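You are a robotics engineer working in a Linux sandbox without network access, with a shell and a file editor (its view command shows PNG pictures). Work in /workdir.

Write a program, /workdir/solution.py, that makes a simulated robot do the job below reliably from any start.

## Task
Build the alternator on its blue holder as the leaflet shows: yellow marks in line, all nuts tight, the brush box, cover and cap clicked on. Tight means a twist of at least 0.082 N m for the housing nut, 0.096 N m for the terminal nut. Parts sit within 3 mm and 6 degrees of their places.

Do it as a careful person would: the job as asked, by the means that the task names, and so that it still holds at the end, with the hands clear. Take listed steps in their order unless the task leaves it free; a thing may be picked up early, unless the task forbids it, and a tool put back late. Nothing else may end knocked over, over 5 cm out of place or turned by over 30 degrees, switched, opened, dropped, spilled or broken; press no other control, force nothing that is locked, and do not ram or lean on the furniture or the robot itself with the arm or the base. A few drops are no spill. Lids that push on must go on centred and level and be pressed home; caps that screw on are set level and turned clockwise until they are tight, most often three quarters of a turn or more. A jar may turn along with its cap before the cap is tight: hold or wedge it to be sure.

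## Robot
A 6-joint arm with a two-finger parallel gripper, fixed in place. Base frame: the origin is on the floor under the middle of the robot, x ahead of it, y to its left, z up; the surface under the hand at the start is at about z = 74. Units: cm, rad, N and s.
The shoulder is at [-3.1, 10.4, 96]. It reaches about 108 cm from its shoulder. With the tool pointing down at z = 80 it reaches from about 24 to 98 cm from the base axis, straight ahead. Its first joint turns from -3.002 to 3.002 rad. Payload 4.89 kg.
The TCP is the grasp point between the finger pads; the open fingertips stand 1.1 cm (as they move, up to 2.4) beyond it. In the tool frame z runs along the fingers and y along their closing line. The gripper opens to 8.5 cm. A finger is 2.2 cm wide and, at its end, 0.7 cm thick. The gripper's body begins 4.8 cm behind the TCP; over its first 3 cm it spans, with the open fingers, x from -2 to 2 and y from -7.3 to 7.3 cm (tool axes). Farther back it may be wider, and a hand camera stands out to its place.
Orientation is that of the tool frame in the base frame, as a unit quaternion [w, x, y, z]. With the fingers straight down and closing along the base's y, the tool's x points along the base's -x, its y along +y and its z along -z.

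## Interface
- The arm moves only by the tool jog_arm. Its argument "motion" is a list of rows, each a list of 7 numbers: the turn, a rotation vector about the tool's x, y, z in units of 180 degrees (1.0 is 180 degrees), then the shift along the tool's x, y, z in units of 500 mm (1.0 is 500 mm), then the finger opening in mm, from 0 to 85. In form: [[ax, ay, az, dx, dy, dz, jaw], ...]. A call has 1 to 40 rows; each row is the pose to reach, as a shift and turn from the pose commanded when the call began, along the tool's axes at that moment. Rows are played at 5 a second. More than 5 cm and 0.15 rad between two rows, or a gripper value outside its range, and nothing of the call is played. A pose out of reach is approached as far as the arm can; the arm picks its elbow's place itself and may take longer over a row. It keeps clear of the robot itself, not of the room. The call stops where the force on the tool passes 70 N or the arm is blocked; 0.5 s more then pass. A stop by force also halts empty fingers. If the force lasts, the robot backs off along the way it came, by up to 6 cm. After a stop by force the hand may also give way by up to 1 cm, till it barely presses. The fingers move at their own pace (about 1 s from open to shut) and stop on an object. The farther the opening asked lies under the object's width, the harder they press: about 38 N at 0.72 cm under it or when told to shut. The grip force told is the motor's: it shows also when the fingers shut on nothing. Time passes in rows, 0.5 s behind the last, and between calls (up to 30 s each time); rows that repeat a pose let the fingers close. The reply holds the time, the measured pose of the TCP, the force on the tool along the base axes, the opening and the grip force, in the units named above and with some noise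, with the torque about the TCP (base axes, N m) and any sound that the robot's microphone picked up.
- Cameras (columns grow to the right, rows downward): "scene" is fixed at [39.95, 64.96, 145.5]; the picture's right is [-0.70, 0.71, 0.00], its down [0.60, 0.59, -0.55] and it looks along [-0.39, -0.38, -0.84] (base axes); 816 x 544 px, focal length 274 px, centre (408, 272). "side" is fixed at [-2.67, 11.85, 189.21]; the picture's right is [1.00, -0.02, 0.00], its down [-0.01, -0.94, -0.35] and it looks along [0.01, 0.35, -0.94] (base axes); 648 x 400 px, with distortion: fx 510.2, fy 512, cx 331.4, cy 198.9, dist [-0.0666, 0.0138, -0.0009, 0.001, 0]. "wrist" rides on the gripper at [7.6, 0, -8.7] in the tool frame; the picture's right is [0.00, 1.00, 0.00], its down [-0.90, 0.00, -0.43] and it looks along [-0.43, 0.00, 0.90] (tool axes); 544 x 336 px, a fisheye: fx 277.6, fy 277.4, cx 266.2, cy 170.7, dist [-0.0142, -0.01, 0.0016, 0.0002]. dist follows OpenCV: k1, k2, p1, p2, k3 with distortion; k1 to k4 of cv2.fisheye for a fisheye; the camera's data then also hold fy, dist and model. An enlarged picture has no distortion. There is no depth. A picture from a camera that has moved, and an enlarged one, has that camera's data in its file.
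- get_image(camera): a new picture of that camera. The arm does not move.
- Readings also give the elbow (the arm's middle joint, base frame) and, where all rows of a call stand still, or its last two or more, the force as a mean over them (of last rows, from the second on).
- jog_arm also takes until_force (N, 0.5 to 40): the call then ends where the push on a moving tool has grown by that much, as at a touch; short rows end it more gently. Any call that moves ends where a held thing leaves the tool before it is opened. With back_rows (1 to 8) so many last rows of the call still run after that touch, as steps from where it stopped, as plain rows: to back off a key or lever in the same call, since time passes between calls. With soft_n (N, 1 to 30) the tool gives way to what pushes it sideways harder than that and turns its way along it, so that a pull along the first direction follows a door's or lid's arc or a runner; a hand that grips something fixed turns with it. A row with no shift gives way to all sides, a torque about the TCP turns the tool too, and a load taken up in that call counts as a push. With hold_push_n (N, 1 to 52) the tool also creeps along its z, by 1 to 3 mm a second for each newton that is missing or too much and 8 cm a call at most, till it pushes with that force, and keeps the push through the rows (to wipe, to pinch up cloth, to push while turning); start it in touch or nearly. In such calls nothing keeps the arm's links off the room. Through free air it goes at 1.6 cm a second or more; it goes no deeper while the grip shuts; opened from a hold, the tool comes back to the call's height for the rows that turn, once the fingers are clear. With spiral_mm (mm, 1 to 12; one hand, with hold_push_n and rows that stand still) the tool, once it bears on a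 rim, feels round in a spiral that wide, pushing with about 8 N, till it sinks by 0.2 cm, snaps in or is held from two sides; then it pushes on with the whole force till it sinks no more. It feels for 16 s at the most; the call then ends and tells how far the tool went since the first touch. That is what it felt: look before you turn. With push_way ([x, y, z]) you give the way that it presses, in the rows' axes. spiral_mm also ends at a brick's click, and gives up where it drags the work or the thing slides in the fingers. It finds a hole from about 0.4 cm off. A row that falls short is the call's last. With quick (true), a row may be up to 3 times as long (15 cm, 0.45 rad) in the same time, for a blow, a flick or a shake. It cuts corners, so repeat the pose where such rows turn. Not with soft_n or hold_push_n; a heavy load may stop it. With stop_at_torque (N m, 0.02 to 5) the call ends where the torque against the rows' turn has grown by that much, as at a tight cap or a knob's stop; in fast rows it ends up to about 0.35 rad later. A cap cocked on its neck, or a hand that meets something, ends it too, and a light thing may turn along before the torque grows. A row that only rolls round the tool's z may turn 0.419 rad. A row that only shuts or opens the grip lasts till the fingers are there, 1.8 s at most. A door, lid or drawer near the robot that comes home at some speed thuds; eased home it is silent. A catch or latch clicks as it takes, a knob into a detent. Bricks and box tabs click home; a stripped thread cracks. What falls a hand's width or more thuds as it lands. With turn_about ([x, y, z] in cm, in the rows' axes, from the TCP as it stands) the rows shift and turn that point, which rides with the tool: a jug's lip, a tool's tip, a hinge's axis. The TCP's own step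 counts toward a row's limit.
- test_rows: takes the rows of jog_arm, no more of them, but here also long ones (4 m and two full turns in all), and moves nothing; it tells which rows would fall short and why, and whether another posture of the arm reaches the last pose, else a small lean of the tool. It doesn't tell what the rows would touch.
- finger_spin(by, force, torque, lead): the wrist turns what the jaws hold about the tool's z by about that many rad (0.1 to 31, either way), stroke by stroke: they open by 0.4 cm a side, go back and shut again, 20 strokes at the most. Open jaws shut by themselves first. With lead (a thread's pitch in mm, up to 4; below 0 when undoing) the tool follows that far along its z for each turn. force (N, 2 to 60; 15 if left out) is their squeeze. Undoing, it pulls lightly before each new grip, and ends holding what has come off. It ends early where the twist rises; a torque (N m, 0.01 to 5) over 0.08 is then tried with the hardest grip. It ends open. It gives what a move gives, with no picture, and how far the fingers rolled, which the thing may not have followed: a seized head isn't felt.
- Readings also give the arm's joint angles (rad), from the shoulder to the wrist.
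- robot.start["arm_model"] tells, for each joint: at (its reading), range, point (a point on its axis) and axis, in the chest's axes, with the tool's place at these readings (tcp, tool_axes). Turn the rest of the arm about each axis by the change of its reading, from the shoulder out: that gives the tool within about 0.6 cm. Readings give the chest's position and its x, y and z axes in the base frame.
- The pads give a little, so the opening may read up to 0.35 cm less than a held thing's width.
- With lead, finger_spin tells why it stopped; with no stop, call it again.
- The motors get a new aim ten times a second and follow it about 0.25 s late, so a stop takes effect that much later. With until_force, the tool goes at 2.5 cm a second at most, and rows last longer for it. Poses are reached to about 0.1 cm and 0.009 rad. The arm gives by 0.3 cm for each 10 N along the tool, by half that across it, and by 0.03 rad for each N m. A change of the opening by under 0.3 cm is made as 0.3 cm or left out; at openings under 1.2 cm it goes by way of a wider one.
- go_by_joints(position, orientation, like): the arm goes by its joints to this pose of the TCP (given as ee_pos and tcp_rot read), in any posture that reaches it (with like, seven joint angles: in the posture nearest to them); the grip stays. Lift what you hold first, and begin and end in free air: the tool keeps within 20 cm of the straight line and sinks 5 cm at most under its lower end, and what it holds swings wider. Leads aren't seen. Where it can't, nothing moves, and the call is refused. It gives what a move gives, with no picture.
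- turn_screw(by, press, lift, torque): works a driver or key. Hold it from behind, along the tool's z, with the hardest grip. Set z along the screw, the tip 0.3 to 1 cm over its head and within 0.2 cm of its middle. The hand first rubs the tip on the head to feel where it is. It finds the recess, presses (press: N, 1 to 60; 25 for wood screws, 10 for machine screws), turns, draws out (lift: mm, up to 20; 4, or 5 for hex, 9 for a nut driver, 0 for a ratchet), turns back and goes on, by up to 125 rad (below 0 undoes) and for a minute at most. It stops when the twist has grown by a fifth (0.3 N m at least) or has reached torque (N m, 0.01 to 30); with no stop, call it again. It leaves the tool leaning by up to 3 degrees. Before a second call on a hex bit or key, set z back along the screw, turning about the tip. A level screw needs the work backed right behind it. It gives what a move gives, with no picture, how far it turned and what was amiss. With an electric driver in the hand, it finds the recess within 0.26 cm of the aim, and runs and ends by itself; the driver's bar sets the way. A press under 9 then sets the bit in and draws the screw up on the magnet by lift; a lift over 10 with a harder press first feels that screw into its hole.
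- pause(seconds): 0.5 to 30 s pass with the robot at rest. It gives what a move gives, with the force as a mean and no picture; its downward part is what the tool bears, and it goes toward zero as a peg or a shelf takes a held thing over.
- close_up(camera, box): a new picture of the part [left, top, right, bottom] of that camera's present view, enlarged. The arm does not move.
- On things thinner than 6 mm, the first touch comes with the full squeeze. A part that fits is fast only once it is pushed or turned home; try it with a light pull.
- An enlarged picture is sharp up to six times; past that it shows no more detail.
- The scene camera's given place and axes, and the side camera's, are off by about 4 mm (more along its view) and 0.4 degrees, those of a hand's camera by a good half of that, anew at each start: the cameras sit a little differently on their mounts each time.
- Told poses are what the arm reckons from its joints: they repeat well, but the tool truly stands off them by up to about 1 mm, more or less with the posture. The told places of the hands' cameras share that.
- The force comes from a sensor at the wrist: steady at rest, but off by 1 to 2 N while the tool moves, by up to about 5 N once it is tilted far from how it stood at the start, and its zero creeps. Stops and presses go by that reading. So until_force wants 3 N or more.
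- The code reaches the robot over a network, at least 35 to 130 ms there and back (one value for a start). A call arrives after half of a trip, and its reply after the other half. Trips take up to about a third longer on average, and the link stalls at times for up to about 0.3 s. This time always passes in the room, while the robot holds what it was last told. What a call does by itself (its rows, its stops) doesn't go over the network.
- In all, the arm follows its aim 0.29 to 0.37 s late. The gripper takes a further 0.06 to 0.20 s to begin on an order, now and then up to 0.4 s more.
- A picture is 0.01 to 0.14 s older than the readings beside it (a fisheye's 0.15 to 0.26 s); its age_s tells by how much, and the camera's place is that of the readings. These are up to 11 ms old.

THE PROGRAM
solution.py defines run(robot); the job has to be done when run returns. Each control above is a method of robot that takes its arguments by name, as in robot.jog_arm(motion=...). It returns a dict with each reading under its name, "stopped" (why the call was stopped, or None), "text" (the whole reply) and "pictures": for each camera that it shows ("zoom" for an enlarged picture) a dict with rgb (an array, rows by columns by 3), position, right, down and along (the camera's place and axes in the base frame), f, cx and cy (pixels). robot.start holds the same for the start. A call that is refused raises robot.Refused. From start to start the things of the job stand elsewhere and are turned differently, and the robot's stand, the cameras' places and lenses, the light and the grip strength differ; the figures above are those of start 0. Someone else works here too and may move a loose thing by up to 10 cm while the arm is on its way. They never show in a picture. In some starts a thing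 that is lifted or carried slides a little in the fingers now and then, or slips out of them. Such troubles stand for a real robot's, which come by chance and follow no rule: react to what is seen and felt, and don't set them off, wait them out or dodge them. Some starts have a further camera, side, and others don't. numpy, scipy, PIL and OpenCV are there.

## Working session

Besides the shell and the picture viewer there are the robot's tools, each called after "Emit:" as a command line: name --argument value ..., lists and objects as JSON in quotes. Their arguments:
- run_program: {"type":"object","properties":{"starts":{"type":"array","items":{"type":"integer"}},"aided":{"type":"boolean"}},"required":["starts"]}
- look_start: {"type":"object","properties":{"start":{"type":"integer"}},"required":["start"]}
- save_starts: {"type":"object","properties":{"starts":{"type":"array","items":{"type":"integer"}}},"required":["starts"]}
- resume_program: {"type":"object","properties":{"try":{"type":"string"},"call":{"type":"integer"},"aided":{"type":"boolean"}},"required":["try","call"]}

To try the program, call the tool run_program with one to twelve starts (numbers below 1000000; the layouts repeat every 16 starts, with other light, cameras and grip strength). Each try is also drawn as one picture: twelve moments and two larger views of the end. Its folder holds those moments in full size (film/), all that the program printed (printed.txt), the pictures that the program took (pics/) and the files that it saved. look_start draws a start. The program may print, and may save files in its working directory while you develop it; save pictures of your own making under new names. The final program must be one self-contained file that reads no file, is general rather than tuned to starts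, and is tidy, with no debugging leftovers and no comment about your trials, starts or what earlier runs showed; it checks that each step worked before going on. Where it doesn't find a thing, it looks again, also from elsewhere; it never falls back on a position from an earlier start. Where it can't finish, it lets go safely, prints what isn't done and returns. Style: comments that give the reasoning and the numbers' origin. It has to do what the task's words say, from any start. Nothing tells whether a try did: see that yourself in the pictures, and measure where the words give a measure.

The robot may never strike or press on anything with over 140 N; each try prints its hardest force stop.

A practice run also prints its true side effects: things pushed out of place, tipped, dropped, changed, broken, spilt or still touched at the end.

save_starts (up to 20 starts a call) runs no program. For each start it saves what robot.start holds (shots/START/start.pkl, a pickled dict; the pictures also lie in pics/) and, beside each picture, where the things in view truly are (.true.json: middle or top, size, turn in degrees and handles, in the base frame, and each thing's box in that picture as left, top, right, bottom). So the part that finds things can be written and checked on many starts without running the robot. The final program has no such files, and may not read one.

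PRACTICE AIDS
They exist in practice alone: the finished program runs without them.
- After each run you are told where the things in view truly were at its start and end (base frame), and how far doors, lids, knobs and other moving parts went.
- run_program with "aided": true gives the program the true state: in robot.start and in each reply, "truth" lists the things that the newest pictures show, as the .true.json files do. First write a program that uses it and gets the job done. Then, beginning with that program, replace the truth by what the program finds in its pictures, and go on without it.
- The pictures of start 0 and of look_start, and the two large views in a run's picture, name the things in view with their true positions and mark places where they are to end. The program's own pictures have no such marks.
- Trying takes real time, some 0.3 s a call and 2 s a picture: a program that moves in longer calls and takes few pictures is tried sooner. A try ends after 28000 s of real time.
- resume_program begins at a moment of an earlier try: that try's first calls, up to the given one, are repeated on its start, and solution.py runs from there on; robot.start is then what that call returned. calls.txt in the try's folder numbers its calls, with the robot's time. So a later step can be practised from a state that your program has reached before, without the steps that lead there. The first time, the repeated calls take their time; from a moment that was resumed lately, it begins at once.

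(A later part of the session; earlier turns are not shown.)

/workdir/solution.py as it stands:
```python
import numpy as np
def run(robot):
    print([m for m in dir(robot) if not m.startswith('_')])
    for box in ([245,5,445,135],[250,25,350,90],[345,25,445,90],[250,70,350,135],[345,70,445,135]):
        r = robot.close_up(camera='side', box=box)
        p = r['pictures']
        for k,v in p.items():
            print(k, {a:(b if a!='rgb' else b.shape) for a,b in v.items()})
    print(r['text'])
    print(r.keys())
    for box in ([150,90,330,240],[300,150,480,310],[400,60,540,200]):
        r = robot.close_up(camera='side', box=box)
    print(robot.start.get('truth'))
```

View /workdir/tmp/ov0.png

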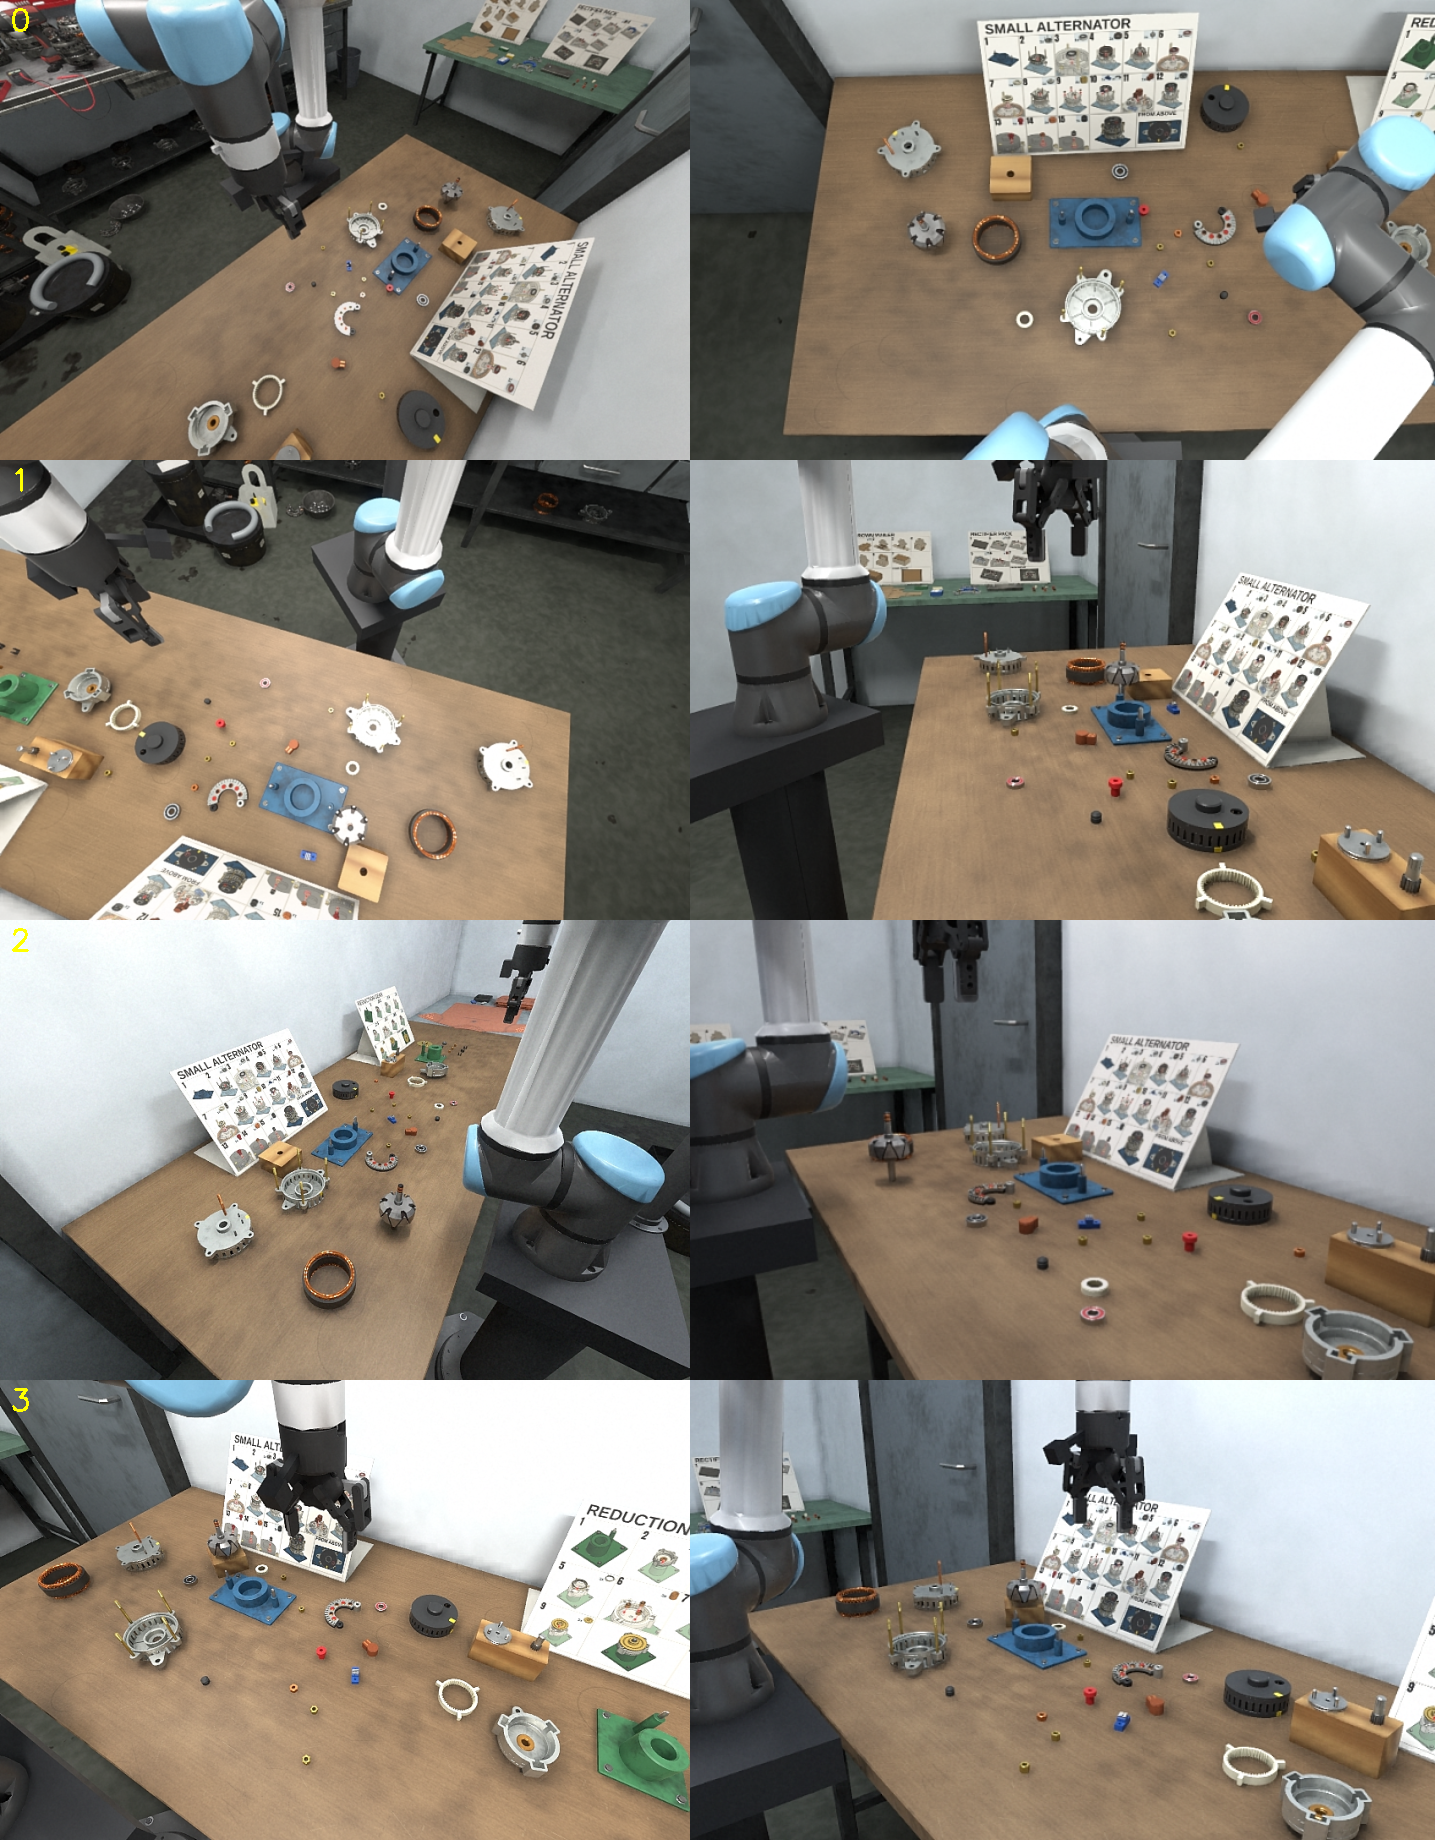

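View /workdir/tmp/ov1.png

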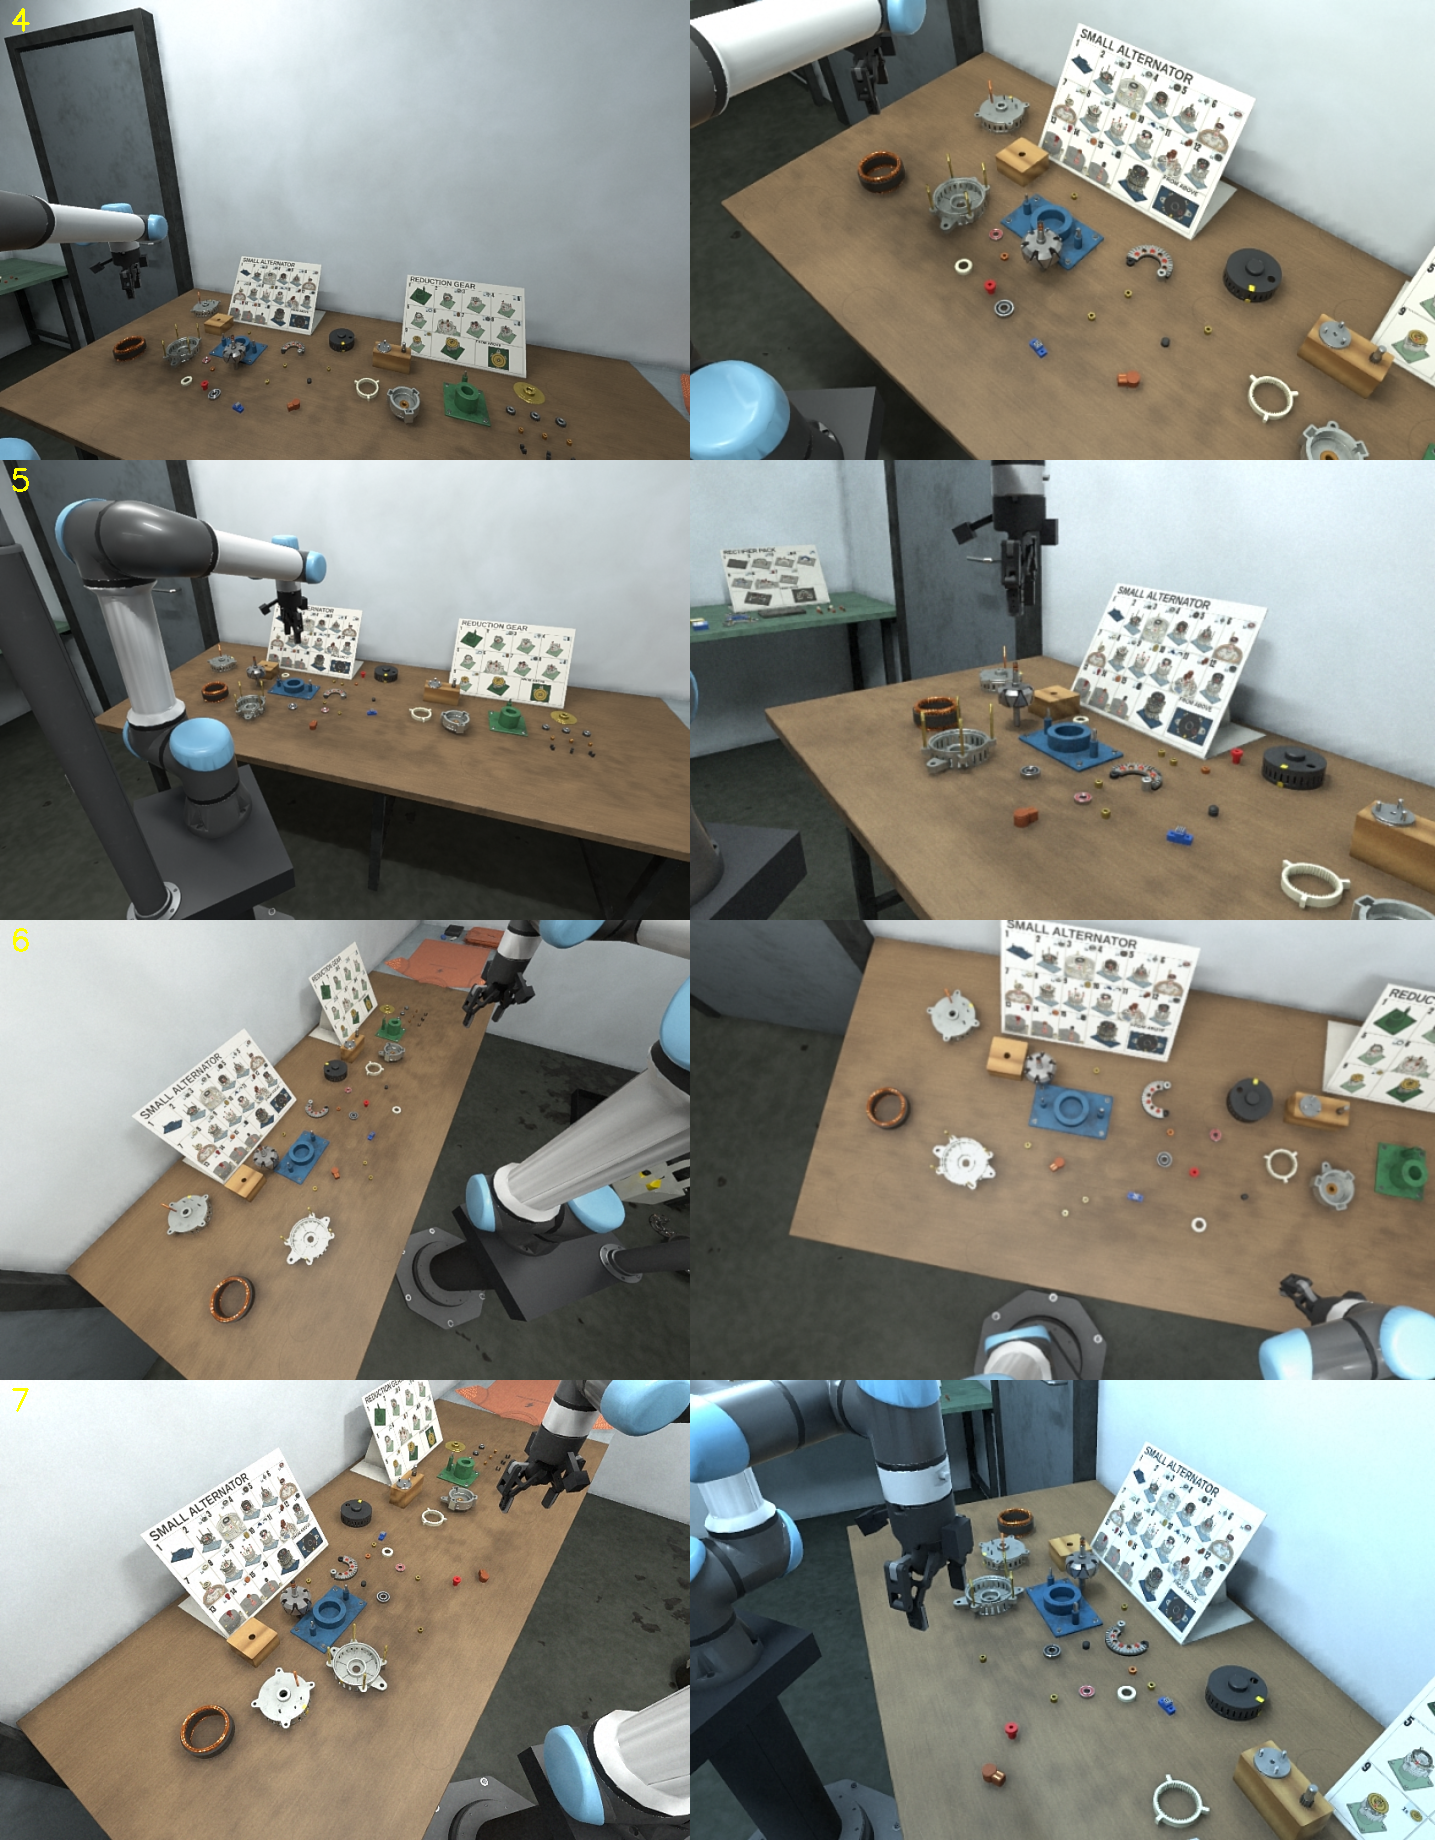

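View /workdir/tmp/ov2.png

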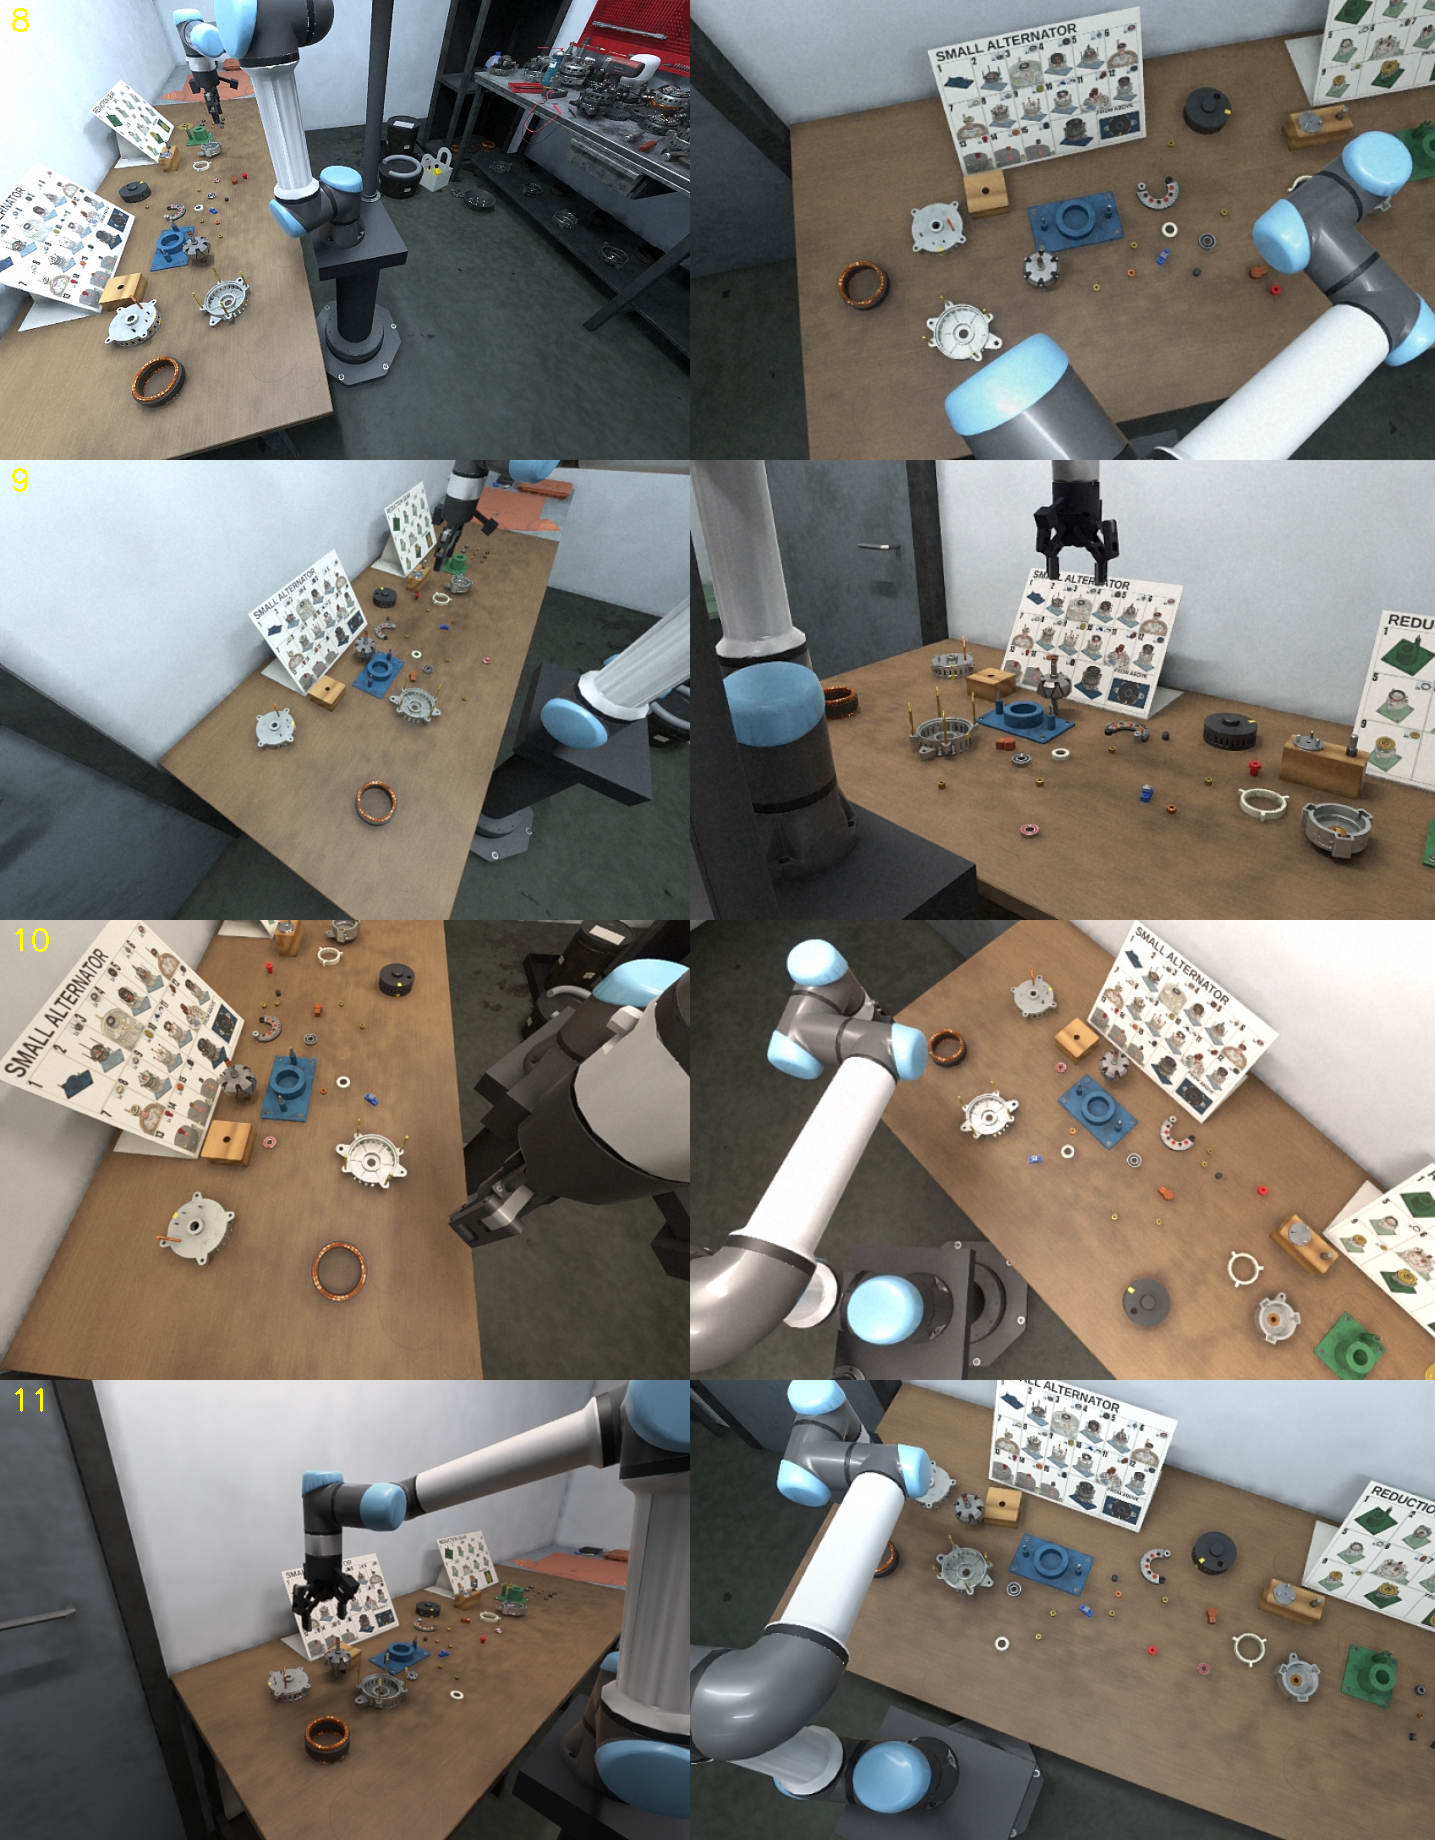

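View /workdir/tmp/ov3.png

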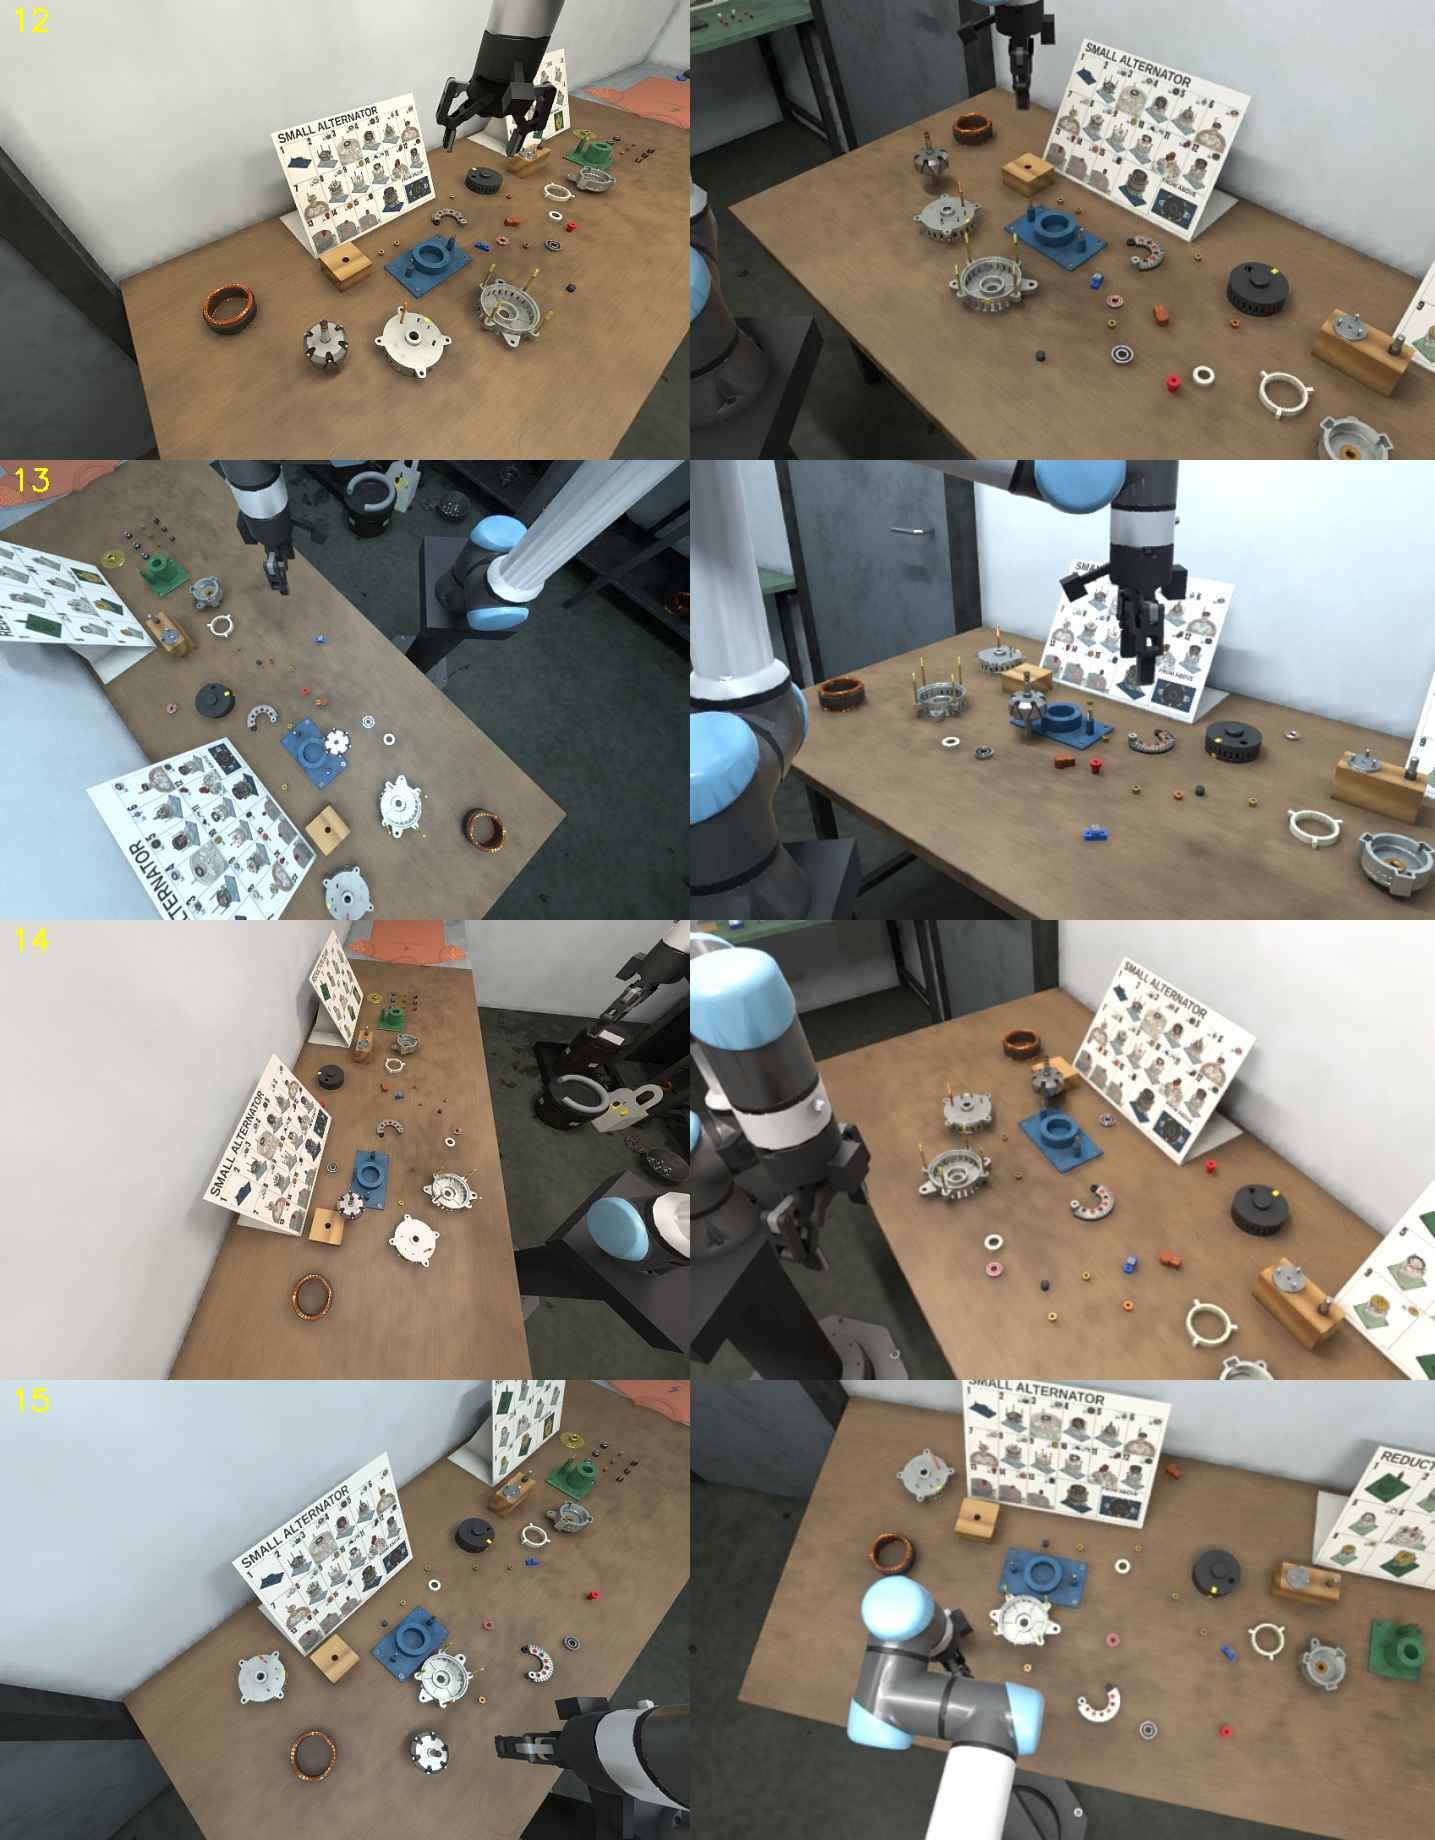

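```bash
mkdir -p /workdir/dev; cd /workdir; cat > dev/xlib.py <<'EOF'
import numpy as np, cv2, math, pickle, time
from scipy.spatial.transform import Rotation as Rot
from PIL import Image

def unit(v):
    v=np.asarray(v,float); return v/np.linalg.norm(v)
def Rz(a):
    c,s=math.cos(a),math.sin(a); return np.array([[c,-s,0],[s,c,0],[0,0,1.]])
def down(yaw):
    return Rz(yaw)@np.diag([-1.,1,-1])
CAM_P=np.array([7.6,0,-8.7]); 
CAM_R=np.array([[0,1,0],[-0.903,0,-0.4296],[-0.4296,0,0.903]]).T  # columns right, down, along in the tool frame

class X:
    def __init__(s,robot):
        s.r=robot; s.take(robot.start); s.jaw=85.; s.n=0; s.log=[]
    def take(s,r):
        s.last=r
        if 'ee_pos' in r:
            s.p=np.array(r['ee_pos'],float); q=r['tcp_rot']
            s.R=Rot.from_quat([q[1],q[2],q[3],q[0]]).as_matrix()
        return r
    def rows(s,p,R,jaw,step=4.0,turn=0.13):
        d=s.R.T@(np.asarray(p,float)-s.p); w=Rot.from_matrix(s.R.T@R).as_rotvec()
        if np.hypot(w[0],w[1])<0.003: turn=max(turn,0.3)
        n=max(1,math.ceil(np.linalg.norm(d)/step),math.ceil(np.linalg.norm(w)/turn))
        return [[*(w*k/n/math.pi),*(d*k/n/50),jaw] for k in range(1,n+1)]
    def move(s,p,R=None,jaw=None,step=4.0,hold=0,**kw):
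        if R is None: R=s.R
        if jaw is not None: s.jaw=jaw
        while True:
            rows=s.rows(p,R,s.jaw,step)
            if len(rows)+hold<=40: break
            s.take(s.r.jog_arm(motion=[[float(x) for x in r] for r in rows[:36]],**kw))
            if s.last['stopped']: print('STOP',s.last['stopped']); return s.last
        rows+= [rows[-1]]*hold
        r=s.take(s.r.jog_arm(motion=[[float(x) for x in r] for r in rows],**kw))
        if r['stopped']: print('STOP',r['stopped'])
        return r
    def look_pose(s,target,dist,az,el):
        """camera looks at the target from dist, heading az, depressed by el"""
        al=np.array([math.cos(az)*math.cos(el),math.sin(az)*math.cos(el),-math.sin(el)])
        # picture's down points away from the robot when the tool is down; camera is upside down
        rt=np.array([-math.sin(az),math.cos(az),0]); dn=np.cross(al,rt)
        Rc=np.array([rt,dn,al]).T
        R=Rc@CAM_R.T
        U,_,Vt=np.linalg.svd(R); R=U@Vt
        p=np.asarray(target)-al*dist-R@CAM_P
        return p,R
    def pic(s,name=None):
        r=s.r.get_image(camera='wrist'); p=r['pictures']['wrist']; s.wp=p
        s.save(p,name); return p
    def save(s,p,name):
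        if name:
            d=dict(p); d['tcp']=s.p.copy(); d['R']=s.R.copy(); d['reading']={k:v for k,v in s.last.items() if k not in('pictures','text','truth')}
            pickle.dump(d,open(f'{name}.pkl','wb'))
    def zoom(s,P,half,name=None):
        """close-up round the point P, half width in cm"""
        Rc=s.R@CAM_R; c=s.p+s.R@CAM_P
        v=Rc.T@(np.asarray(P)-c); th=math.atan2(np.hypot(v[0],v[1]),v[2]); rr=np.hypot(v[0],v[1])+1e-9
        td=th*(1-0.0142*th**2-0.01*th**4)
        u=266.2+277.6*td*v[0]/rr; w=170.7+277.4*td*v[1]/rr
        h=277.6*half/np.linalg.norm(v)
        box=[u-h,w-h*336/544,u+h,w+h*336/544]
        box=[int(round(b)) for b in box]
        r=s.r.close_up(camera='wrist',box=box); p=r['pictures']['zoom']; s.save(p,name); return p
EOF
cat > dev/mk.sh <<'EOF'
#!/bin/bash
cd /workdir; cat "$@" > solution.py; python3 -m py_compile solution.py
EOF
chmod +x dev/mk.sh
python3 - <<'EOF'
import json,numpy as np,cv2
c=json.load(open('/workdir/start0/pics/000_side.json'))
K=np.array([[c['f'],0,c['cx']],[0,c['fy'],c['cy']],[0,0,1]])
R=np.array([c['right'],c['down'],c['along']]).T
def bp(u,v,z):
    n=cv2.undistortPoints(np.array([[[u,v]]],float),K,np.array(c['dist']))[0,0]
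    d=R@np.array([n[0],n[1],1]); p=np.array(c['position']); return p+d*(z-p[2])/d[2]
for n,u,v,z in [('bl',261,134,74),('br',430,129,74),('tl',250,17,100),('tr',443,11,100),('holder',352,195,76),('block',279,152,79)]: print(n,bp(u,v,z).round(1))
EOF
```

```text
bl [-19.6  73.2  74. ]
br [23.4 74.  74. ]
tl [-19.3  88.1 100. ]
tr [ 23.   89.1 100. ]
holder [ 2.9 55.5 76. ]
block [-14.4  65.6  79. ]
```

```bash
cd /workdir; cat > dev/e1.py <<'EOF'
def run(robot):
    x=X(robot)
    t0=time.time()
    p,R=x.look_pose([2,80,87],42,math.pi/2,math.radians(35))
    print(p,R)
    x.move([15,40,112],down(math.pi/2))
    print(x.last['text']); print(x.last.keys(), x.last.get('pictures',{}).keys())
    x.move(p,R)
    print(x.last['text']); print(x.p-p)
    w=x.pic('leaf')
    print(time.time()-t0)
EOF
dev/mk.sh dev/xlib.py dev/e1.py
```

```text
(no output)
```

Emit:
run_program --starts '[0]'

```text
start 0: the program crashed; ended at 0 s after 1 calls; force stops 0; side effects: none; picture: runs/004_start0/film.png
truly, at the start (base frame, cm): drive end housing middle [1.6, 38.5, 78.9], turned 67.0 degrees; large bearing middle [8.3, 68.2, 74.5], turned 77.0 degrees; wound stator middle [-17.7, 52.4, 76.2], turned 0.0 degrees; small rotor middle [-31.0, 52.9, 80.9], turned -44.0 degrees; small bearing middle [33.8, 35.9, 74.4], turned 52.0 degrees; bearing sleeve middle [-11.9, 36.3, 74.5], turned 49.0 degrees; slip ring housing middle [-37.2, 73.3, 79.0], turned -137.0 degrees; small rectifier middle [28.1, 54.9, 75.0], turned -149.0 degrees; blue regulator middle [15.6, 44.1, 75.0], turned 48.0 degrees; terminal bush middle [12.7, 58.7, 75.2], turned -32.0 degrees; housing nut middle [17.0, 33.1, 74.5], turned 56.0 degrees; housing nut middle [15.8, 50.9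, 74.5], turned 43.0 degrees; housing nut middle [35.4, 74.1, 74.5], turned -45.0 degrees; housing nut middle [25.9, 47.2, 74.5], turned -178.0 degrees; brush box middle [37.9, 61.5, 75.0], turned -144.0 degrees; end cover middle [32.4, 83.1, 76.3], turned 171.0 degrees
truly, at the end (base frame, cm): drive end housing middle [1.6, 38.5, 78.9], turned 67.0 degrees; large bearing middle [8.3, 68.2, 74.5], turned 77.0 degrees; wound stator middle [-17.7, 52.4, 76.2], turned 0.0 degrees; small rotor middle [-31.0, 52.9, 80.9], turned -44.0 degrees; small bearing middle [33.8, 35.9, 74.4], turned 52.0 degrees; bearing sleeve middle [-11.9, 36.3, 74.5], turned 49.0 degrees; slip ring housing middle [-37.2, 73.3, 79.0], turned -137.0 degrees; small rectifier middle [28.1, 54.9, 75.0], turned -149.0 degrees; blue regulator middle [15.6, 44.1, 75.0], turned 48.0 degrees; terminal bush middle [12.7, 58.7, 75.2], turned -32.0 degrees; housing nut middle [17.0, 33.1, 74.5], turned 56.0 degrees; housing nut middle [15.8, 50.9, 74.5], turned 43.0 degrees; housing nut middle [35.4, 74.1, 74.5], turned -45.0 degrees; housing nut middle [25.9, 47.2, 74.5], turned -178.0 degrees; brush box middle [37.9, 61.5, 75.0], turned -144.0 degrees; end cover middle [32.4, 83.1, 76.3], turned 171.0 degrees
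[  2.          56.49823006 107.27144534] [[ 0.00000000e+00 -1.00000000e+00  2.12366979e-16]
 [-8.69862393e-01  2.07596428e-16  4.93294452e-01]
 [-4.93294452e-01 -5.62556166e-17 -8.69862393e-01]]
Traceback (most recent call last):
  File "solution.py", line 72, in run
    x.move([15,40,112],down(math.pi/2))
    ~~~~~~^^^^^^^^^^^^^^^^^^^^^^^^^^^^^
  File "solution.py", line 37, in move
    r=s.take(s.r.jog_arm(motion=[[float(x) for x in r] for r in rows],**kw))
             ~~~~~~~~~~~^^^^^^^^^^^^^^^^^^^^^^^^^^^^^^^^^^^^^^^^^^^^^^^^^^^
Refused: row 1 steps farther than a row can; nothing moved
```

```bash
cd /workdir; sed -i 's/if np.hypot(w\[0\],w\[1\])<0.003: turn=max(turn,0.3)/pass/' dev/xlib.py; dev/mk.sh dev/xlib.py dev/e1.py
```

```text
(no output)
```

Emit:
run_program --starts '[0]' --aided true

```text
start 0: the program ran to its end; ended at 5 s after 3 calls; force stops 0; side effects: none; picture: runs/005_start0/film.png
truly, at the start (base frame, cm): drive end housing middle [1.6, 38.5, 78.9], turned 67.0 degrees; large bearing middle [8.3, 68.2, 74.5], turned 77.0 degrees; wound stator middle [-17.7, 52.4, 76.2], turned 0.0 degrees; small rotor middle [-31.0, 52.9, 80.9], turned -44.0 degrees; small bearing middle [33.8, 35.9, 74.4], turned 52.0 degrees; bearing sleeve middle [-11.9, 36.3, 74.5], turned 49.0 degrees; slip ring housing middle [-37.2, 73.3, 79.0], turned -137.0 degrees; small rectifier middle [28.1, 54.9, 75.0], turned -149.0 degrees; blue regulator middle [15.6, 44.1, 75.0], turned 48.0 degrees; terminal bush middle [12.7, 58.7, 75.2], turned -32.0 degrees; housing nut middle [17.0, 33.1, 74.5], turned 56.0 degrees; housing nut middle [15.8, 50.9, 74.5], turned 43.0 degrees; housing nut middle [35.4, 74.1, 74.5], turned -45.0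 degrees; housing nut middle [25.9, 47.2, 74.5], turned -178.0 degrees; brush box middle [37.9, 61.5, 75.0], turned -144.0 degrees; end cover middle [32.4, 83.1, 76.3], turned 171.0 degrees
truly, at the end (base frame, cm): drive end housing middle [1.6, 38.5, 78.9], turned 67.0 degrees; large bearing middle [8.3, 68.2, 74.5], turned 77.0 degrees; wound stator middle [-17.7, 52.4, 76.2], turned 0.0 degrees; small rotor middle [-31.0, 52.9, 80.9], turned -44.0 degrees; small bearing middle [33.8, 35.9, 74.4], turned 52.0 degrees; bearing sleeve middle [-11.9, 36.3, 74.5], turned 49.0 degrees; slip ring housing middle [-37.2, 73.3, 79.0], turned -137.0 degrees; small rectifier middle [28.1, 54.9, 75.0], turned -149.0 degrees; blue regulator middle [15.6, 44.1, 75.0], turned 48.0 degrees; terminal bush middle [12.7, 58.7, 75.2], turned -32.0 degrees; housing nut middle [17.0, 33.1, 74.5], turned 56.0 degrees; housing nut middle [15.8, 50.9, 74.5], turned 43.0 degrees; housing nut middle [35.4, 74.1, 74.5], turned -45.0 degrees; housing nut middle [25.9, 47.2, 74.5], turned -178.0 degrees; brush box middle [37.9, 61.5, 75.0], turned -144.0 degrees; end cover middle [32.4, 83.1, 76.3], turned 171.0 degrees
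[  2.          56.49823006 107.27144534] [[ 0.00000000e+00 -1.00000000e+00  2.12366979e-16]
 [-8.69862393e-01  2.07596428e-16  4.93294452e-01]
 [-4.93294452e-01 -5.62556166e-17 -8.69862393e-01]]
time: 3.3
ee_pos: [14.9, 39.99, 112.02]
tcp_rot: [-0.001, 0.708, -0.706, 0.001]
ft_force: [-0.2, 0.4, -1.0]
wrist_torque: [-0.04, -0.05, 0.0]
grip_width: 8.53
finger_force: 0.0
joint angles: [1.019, -0.25, 0.0, 1.845, 1.599, 1.573, -0.553]
elbow: [-0.09, -8.6, 137.2]
joints allow a turn about the tool's z of: [3.491, -2.443]
chest position: [0.0, -0.01, 96.0]
chest axes: [[1.0, 0.0, 0.0001], [0.0, 1.0, 0.0], [-0.0001, 0.0, 1.0]]
dict_keys(['stopped', 'text', 'time', 'ee_pos', 'tcp_rot', 'ft_force', 'wrist_torque', 'grip_width', 'finger_force', 'joint angles', 'elbow', "joints allow a turn about the tool's z of", 'chest position', 'chest axes', 'truth', 'pictures']) dict_keys([])
time: 5.1
ee_pos: [2.1, 56.49, 107.3]
tcp_rot: [0.18, -0.683, 0.685, 0.18]
ft_force: [0.7, -1.0, -0.1]
wrist_torque: [0.16, 0.09, 0.1]
grip_width: 8.53
finger_force: 0.1
joint angles: [1.354, -0.054, 0.0, 2.014, 2.464, 1.466, -0.187]
elbow: [4.8, -2.1, 138.42]
joints allow a turn about the tool's z of: [3.142, -2.793]
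chest position: [0.01, -0.01, 96.0]
chest axes: [[1.0, 0.0001, 0.0], [-0.0001, 1.0, -0.0001], [0.0, 0.0001, 1.0]]
[ 0.1        -0.00823006  0.02855466]
2.3942346572875977
```

```bash
cd /workdir; ls runs/005_start0 runs/005_start0/pics; ls
```

```text
runs/005_start0:
calls.txt
film
film.png
leaf.pkl
pics
printed.txt
solution.py

runs/005_start0/pics:
000_scene.json
000_scene.png
000_side.json
000_side.png
000_wrist.json
000_wrist.png
004_wrist.json
004_wrist.png
__pycache__
dev
pics
runs
shots
solution.py
start0
tmp
```

View /workdir/runs/005_start0/pics/003_wrist.png

```text
The path /workdir/runs/005_start0/pics/003_wrist.png does not exist. Please provide a valid path.
```

View /workdir/runs/005_start0/pics/004_wrist.png

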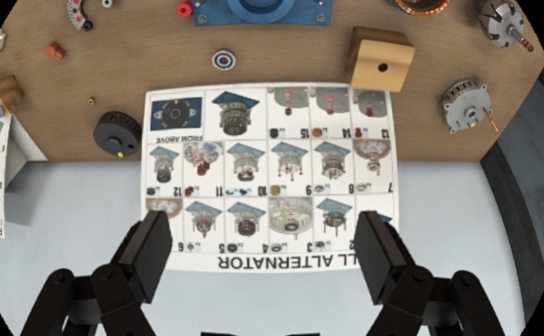

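```bash
cd /workdir; cat > dev/e1.py <<'EOF'
def run(robot):
    x=X(robot)
    x.move([15,40,112],down(math.pi/2))
    b=np.array([1.9,73.6,74]); u=unit([0,14.9,26])
    for i,h in enumerate([21.5,13.2,5.0]):
        for j in range(6):
            P=b+u*h+np.array([-17.3+6.9*j,0,0])
            p,R=x.look_pose(P,26,math.pi/2,math.radians(38))
            x.move(p,R,hold=2)
            x.zoom(P,7.0,f'leaf_{i}_{j}')
EOF
dev/mk.sh dev/xlib.py dev/e1.py
```

```text
(no output)
```

Emit:
run_program --starts '[0]' --aided true

```text
start 0: the program ran to its end; ended at 36 s after 37 calls; force stops 0; side effects: none; picture: runs/006_start0/film.png
truly, at the start (base frame, cm): drive end housing middle [1.6, 38.5, 78.9], turned 67.0 degrees; large bearing middle [8.3, 68.2, 74.5], turned 77.0 degrees; wound stator middle [-17.7, 52.4, 76.2], turned 0.0 degrees; small rotor middle [-31.0, 52.9, 80.9], turned -44.0 degrees; small bearing middle [33.8, 35.9, 74.4], turned 52.0 degrees; bearing sleeve middle [-11.9, 36.3, 74.5], turned 49.0 degrees; slip ring housing middle [-37.2, 73.3, 79.0], turned -137.0 degrees; small rectifier middle [28.1, 54.9, 75.0], turned -149.0 degrees; blue regulator middle [15.6, 44.1, 75.0], turned 48.0 degrees; terminal bush middle [12.7, 58.7, 75.2], turned -32.0 degrees; housing nut middle [17.0, 33.1, 74.5], turned 56.0 degrees; housing nut middle [15.8, 50.9, 74.5], turned 43.0 degrees; housing nut middle [35.4, 74.1, 74.5], turned -45.0 degrees; housing nut middle [25.9, 47.2, 74.5], turned -178.0 degrees; brush box middle [37.9, 61.5, 75.0], turned -144.0 degrees; end cover middle [32.4, 83.1, 76.3], turned 171.0 degrees
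truly, at the end (base frame, cm): drive end housing middle [1.6, 38.5, 78.9], turned 67.0 degrees; large bearing middle [8.3, 68.2, 74.5], turned 77.0 degrees; wound stator middle [-17.7, 52.4, 76.2], turned 0.0 degrees; small rotor middle [-31.0, 52.9, 80.9], turned -44.0 degrees; small bearing middle [33.8, 35.9, 74.4], turned 52.0 degrees; bearing sleeve middle [-11.9, 36.3, 74.5], turned 49.0 degrees; slip ring housing middle [-37.2, 73.3, 79.0], turned -137.0 degrees; small rectifier middle [28.1, 54.9, 75.0], turned -149.0 degrees; blue regulator middle [15.6, 44.1, 75.0], turned 48.0 degrees; terminal bush middle [12.7, 58.7, 75.2], turned -32.0 degrees; housing nut middle [17.0, 33.1, 74.5], turned 56.0 degrees; housing nut middle [15.8, 50.9, 74.5], turned 43.0 degrees; housing nut middle [35.4, 74.1, 74.5], turned -45.0 degrees; housing nut middle [25.9, 47.2, 74.5], turned -178.0 degrees; brush box middle [37.9, 61.5, 75.0], turned -144.0 degrees; end cover middle [32.4, 83.1, 76.3], turned 171.0 degrees
```

```bash
cd /workdir; cat > tmp/leaf.py <<'EOF'
import pickle,numpy as np
from PIL import Image
rows=[]
for i in range(3):
    r=[]
    for j in range(6):
        d=pickle.load(open(f'runs/006_start0/leaf_{i}_{j}.pkl','rb'))
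        im=d['rgb'][::-1,::-1]
        r.append(im[:,100:-100])
    rows.append(r)
print(im.shape)
allp=[p for r in rows for p in r]
h=min(p.shape[0] for p in allp)
Image.fromarray(np.vstack([np.hstack([p[:h] for p in r]) for r in rows])).save('tmp/leaf.png')
EOF
python3 tmp/leaf.py
```

```text
(544, 544, 3)
```

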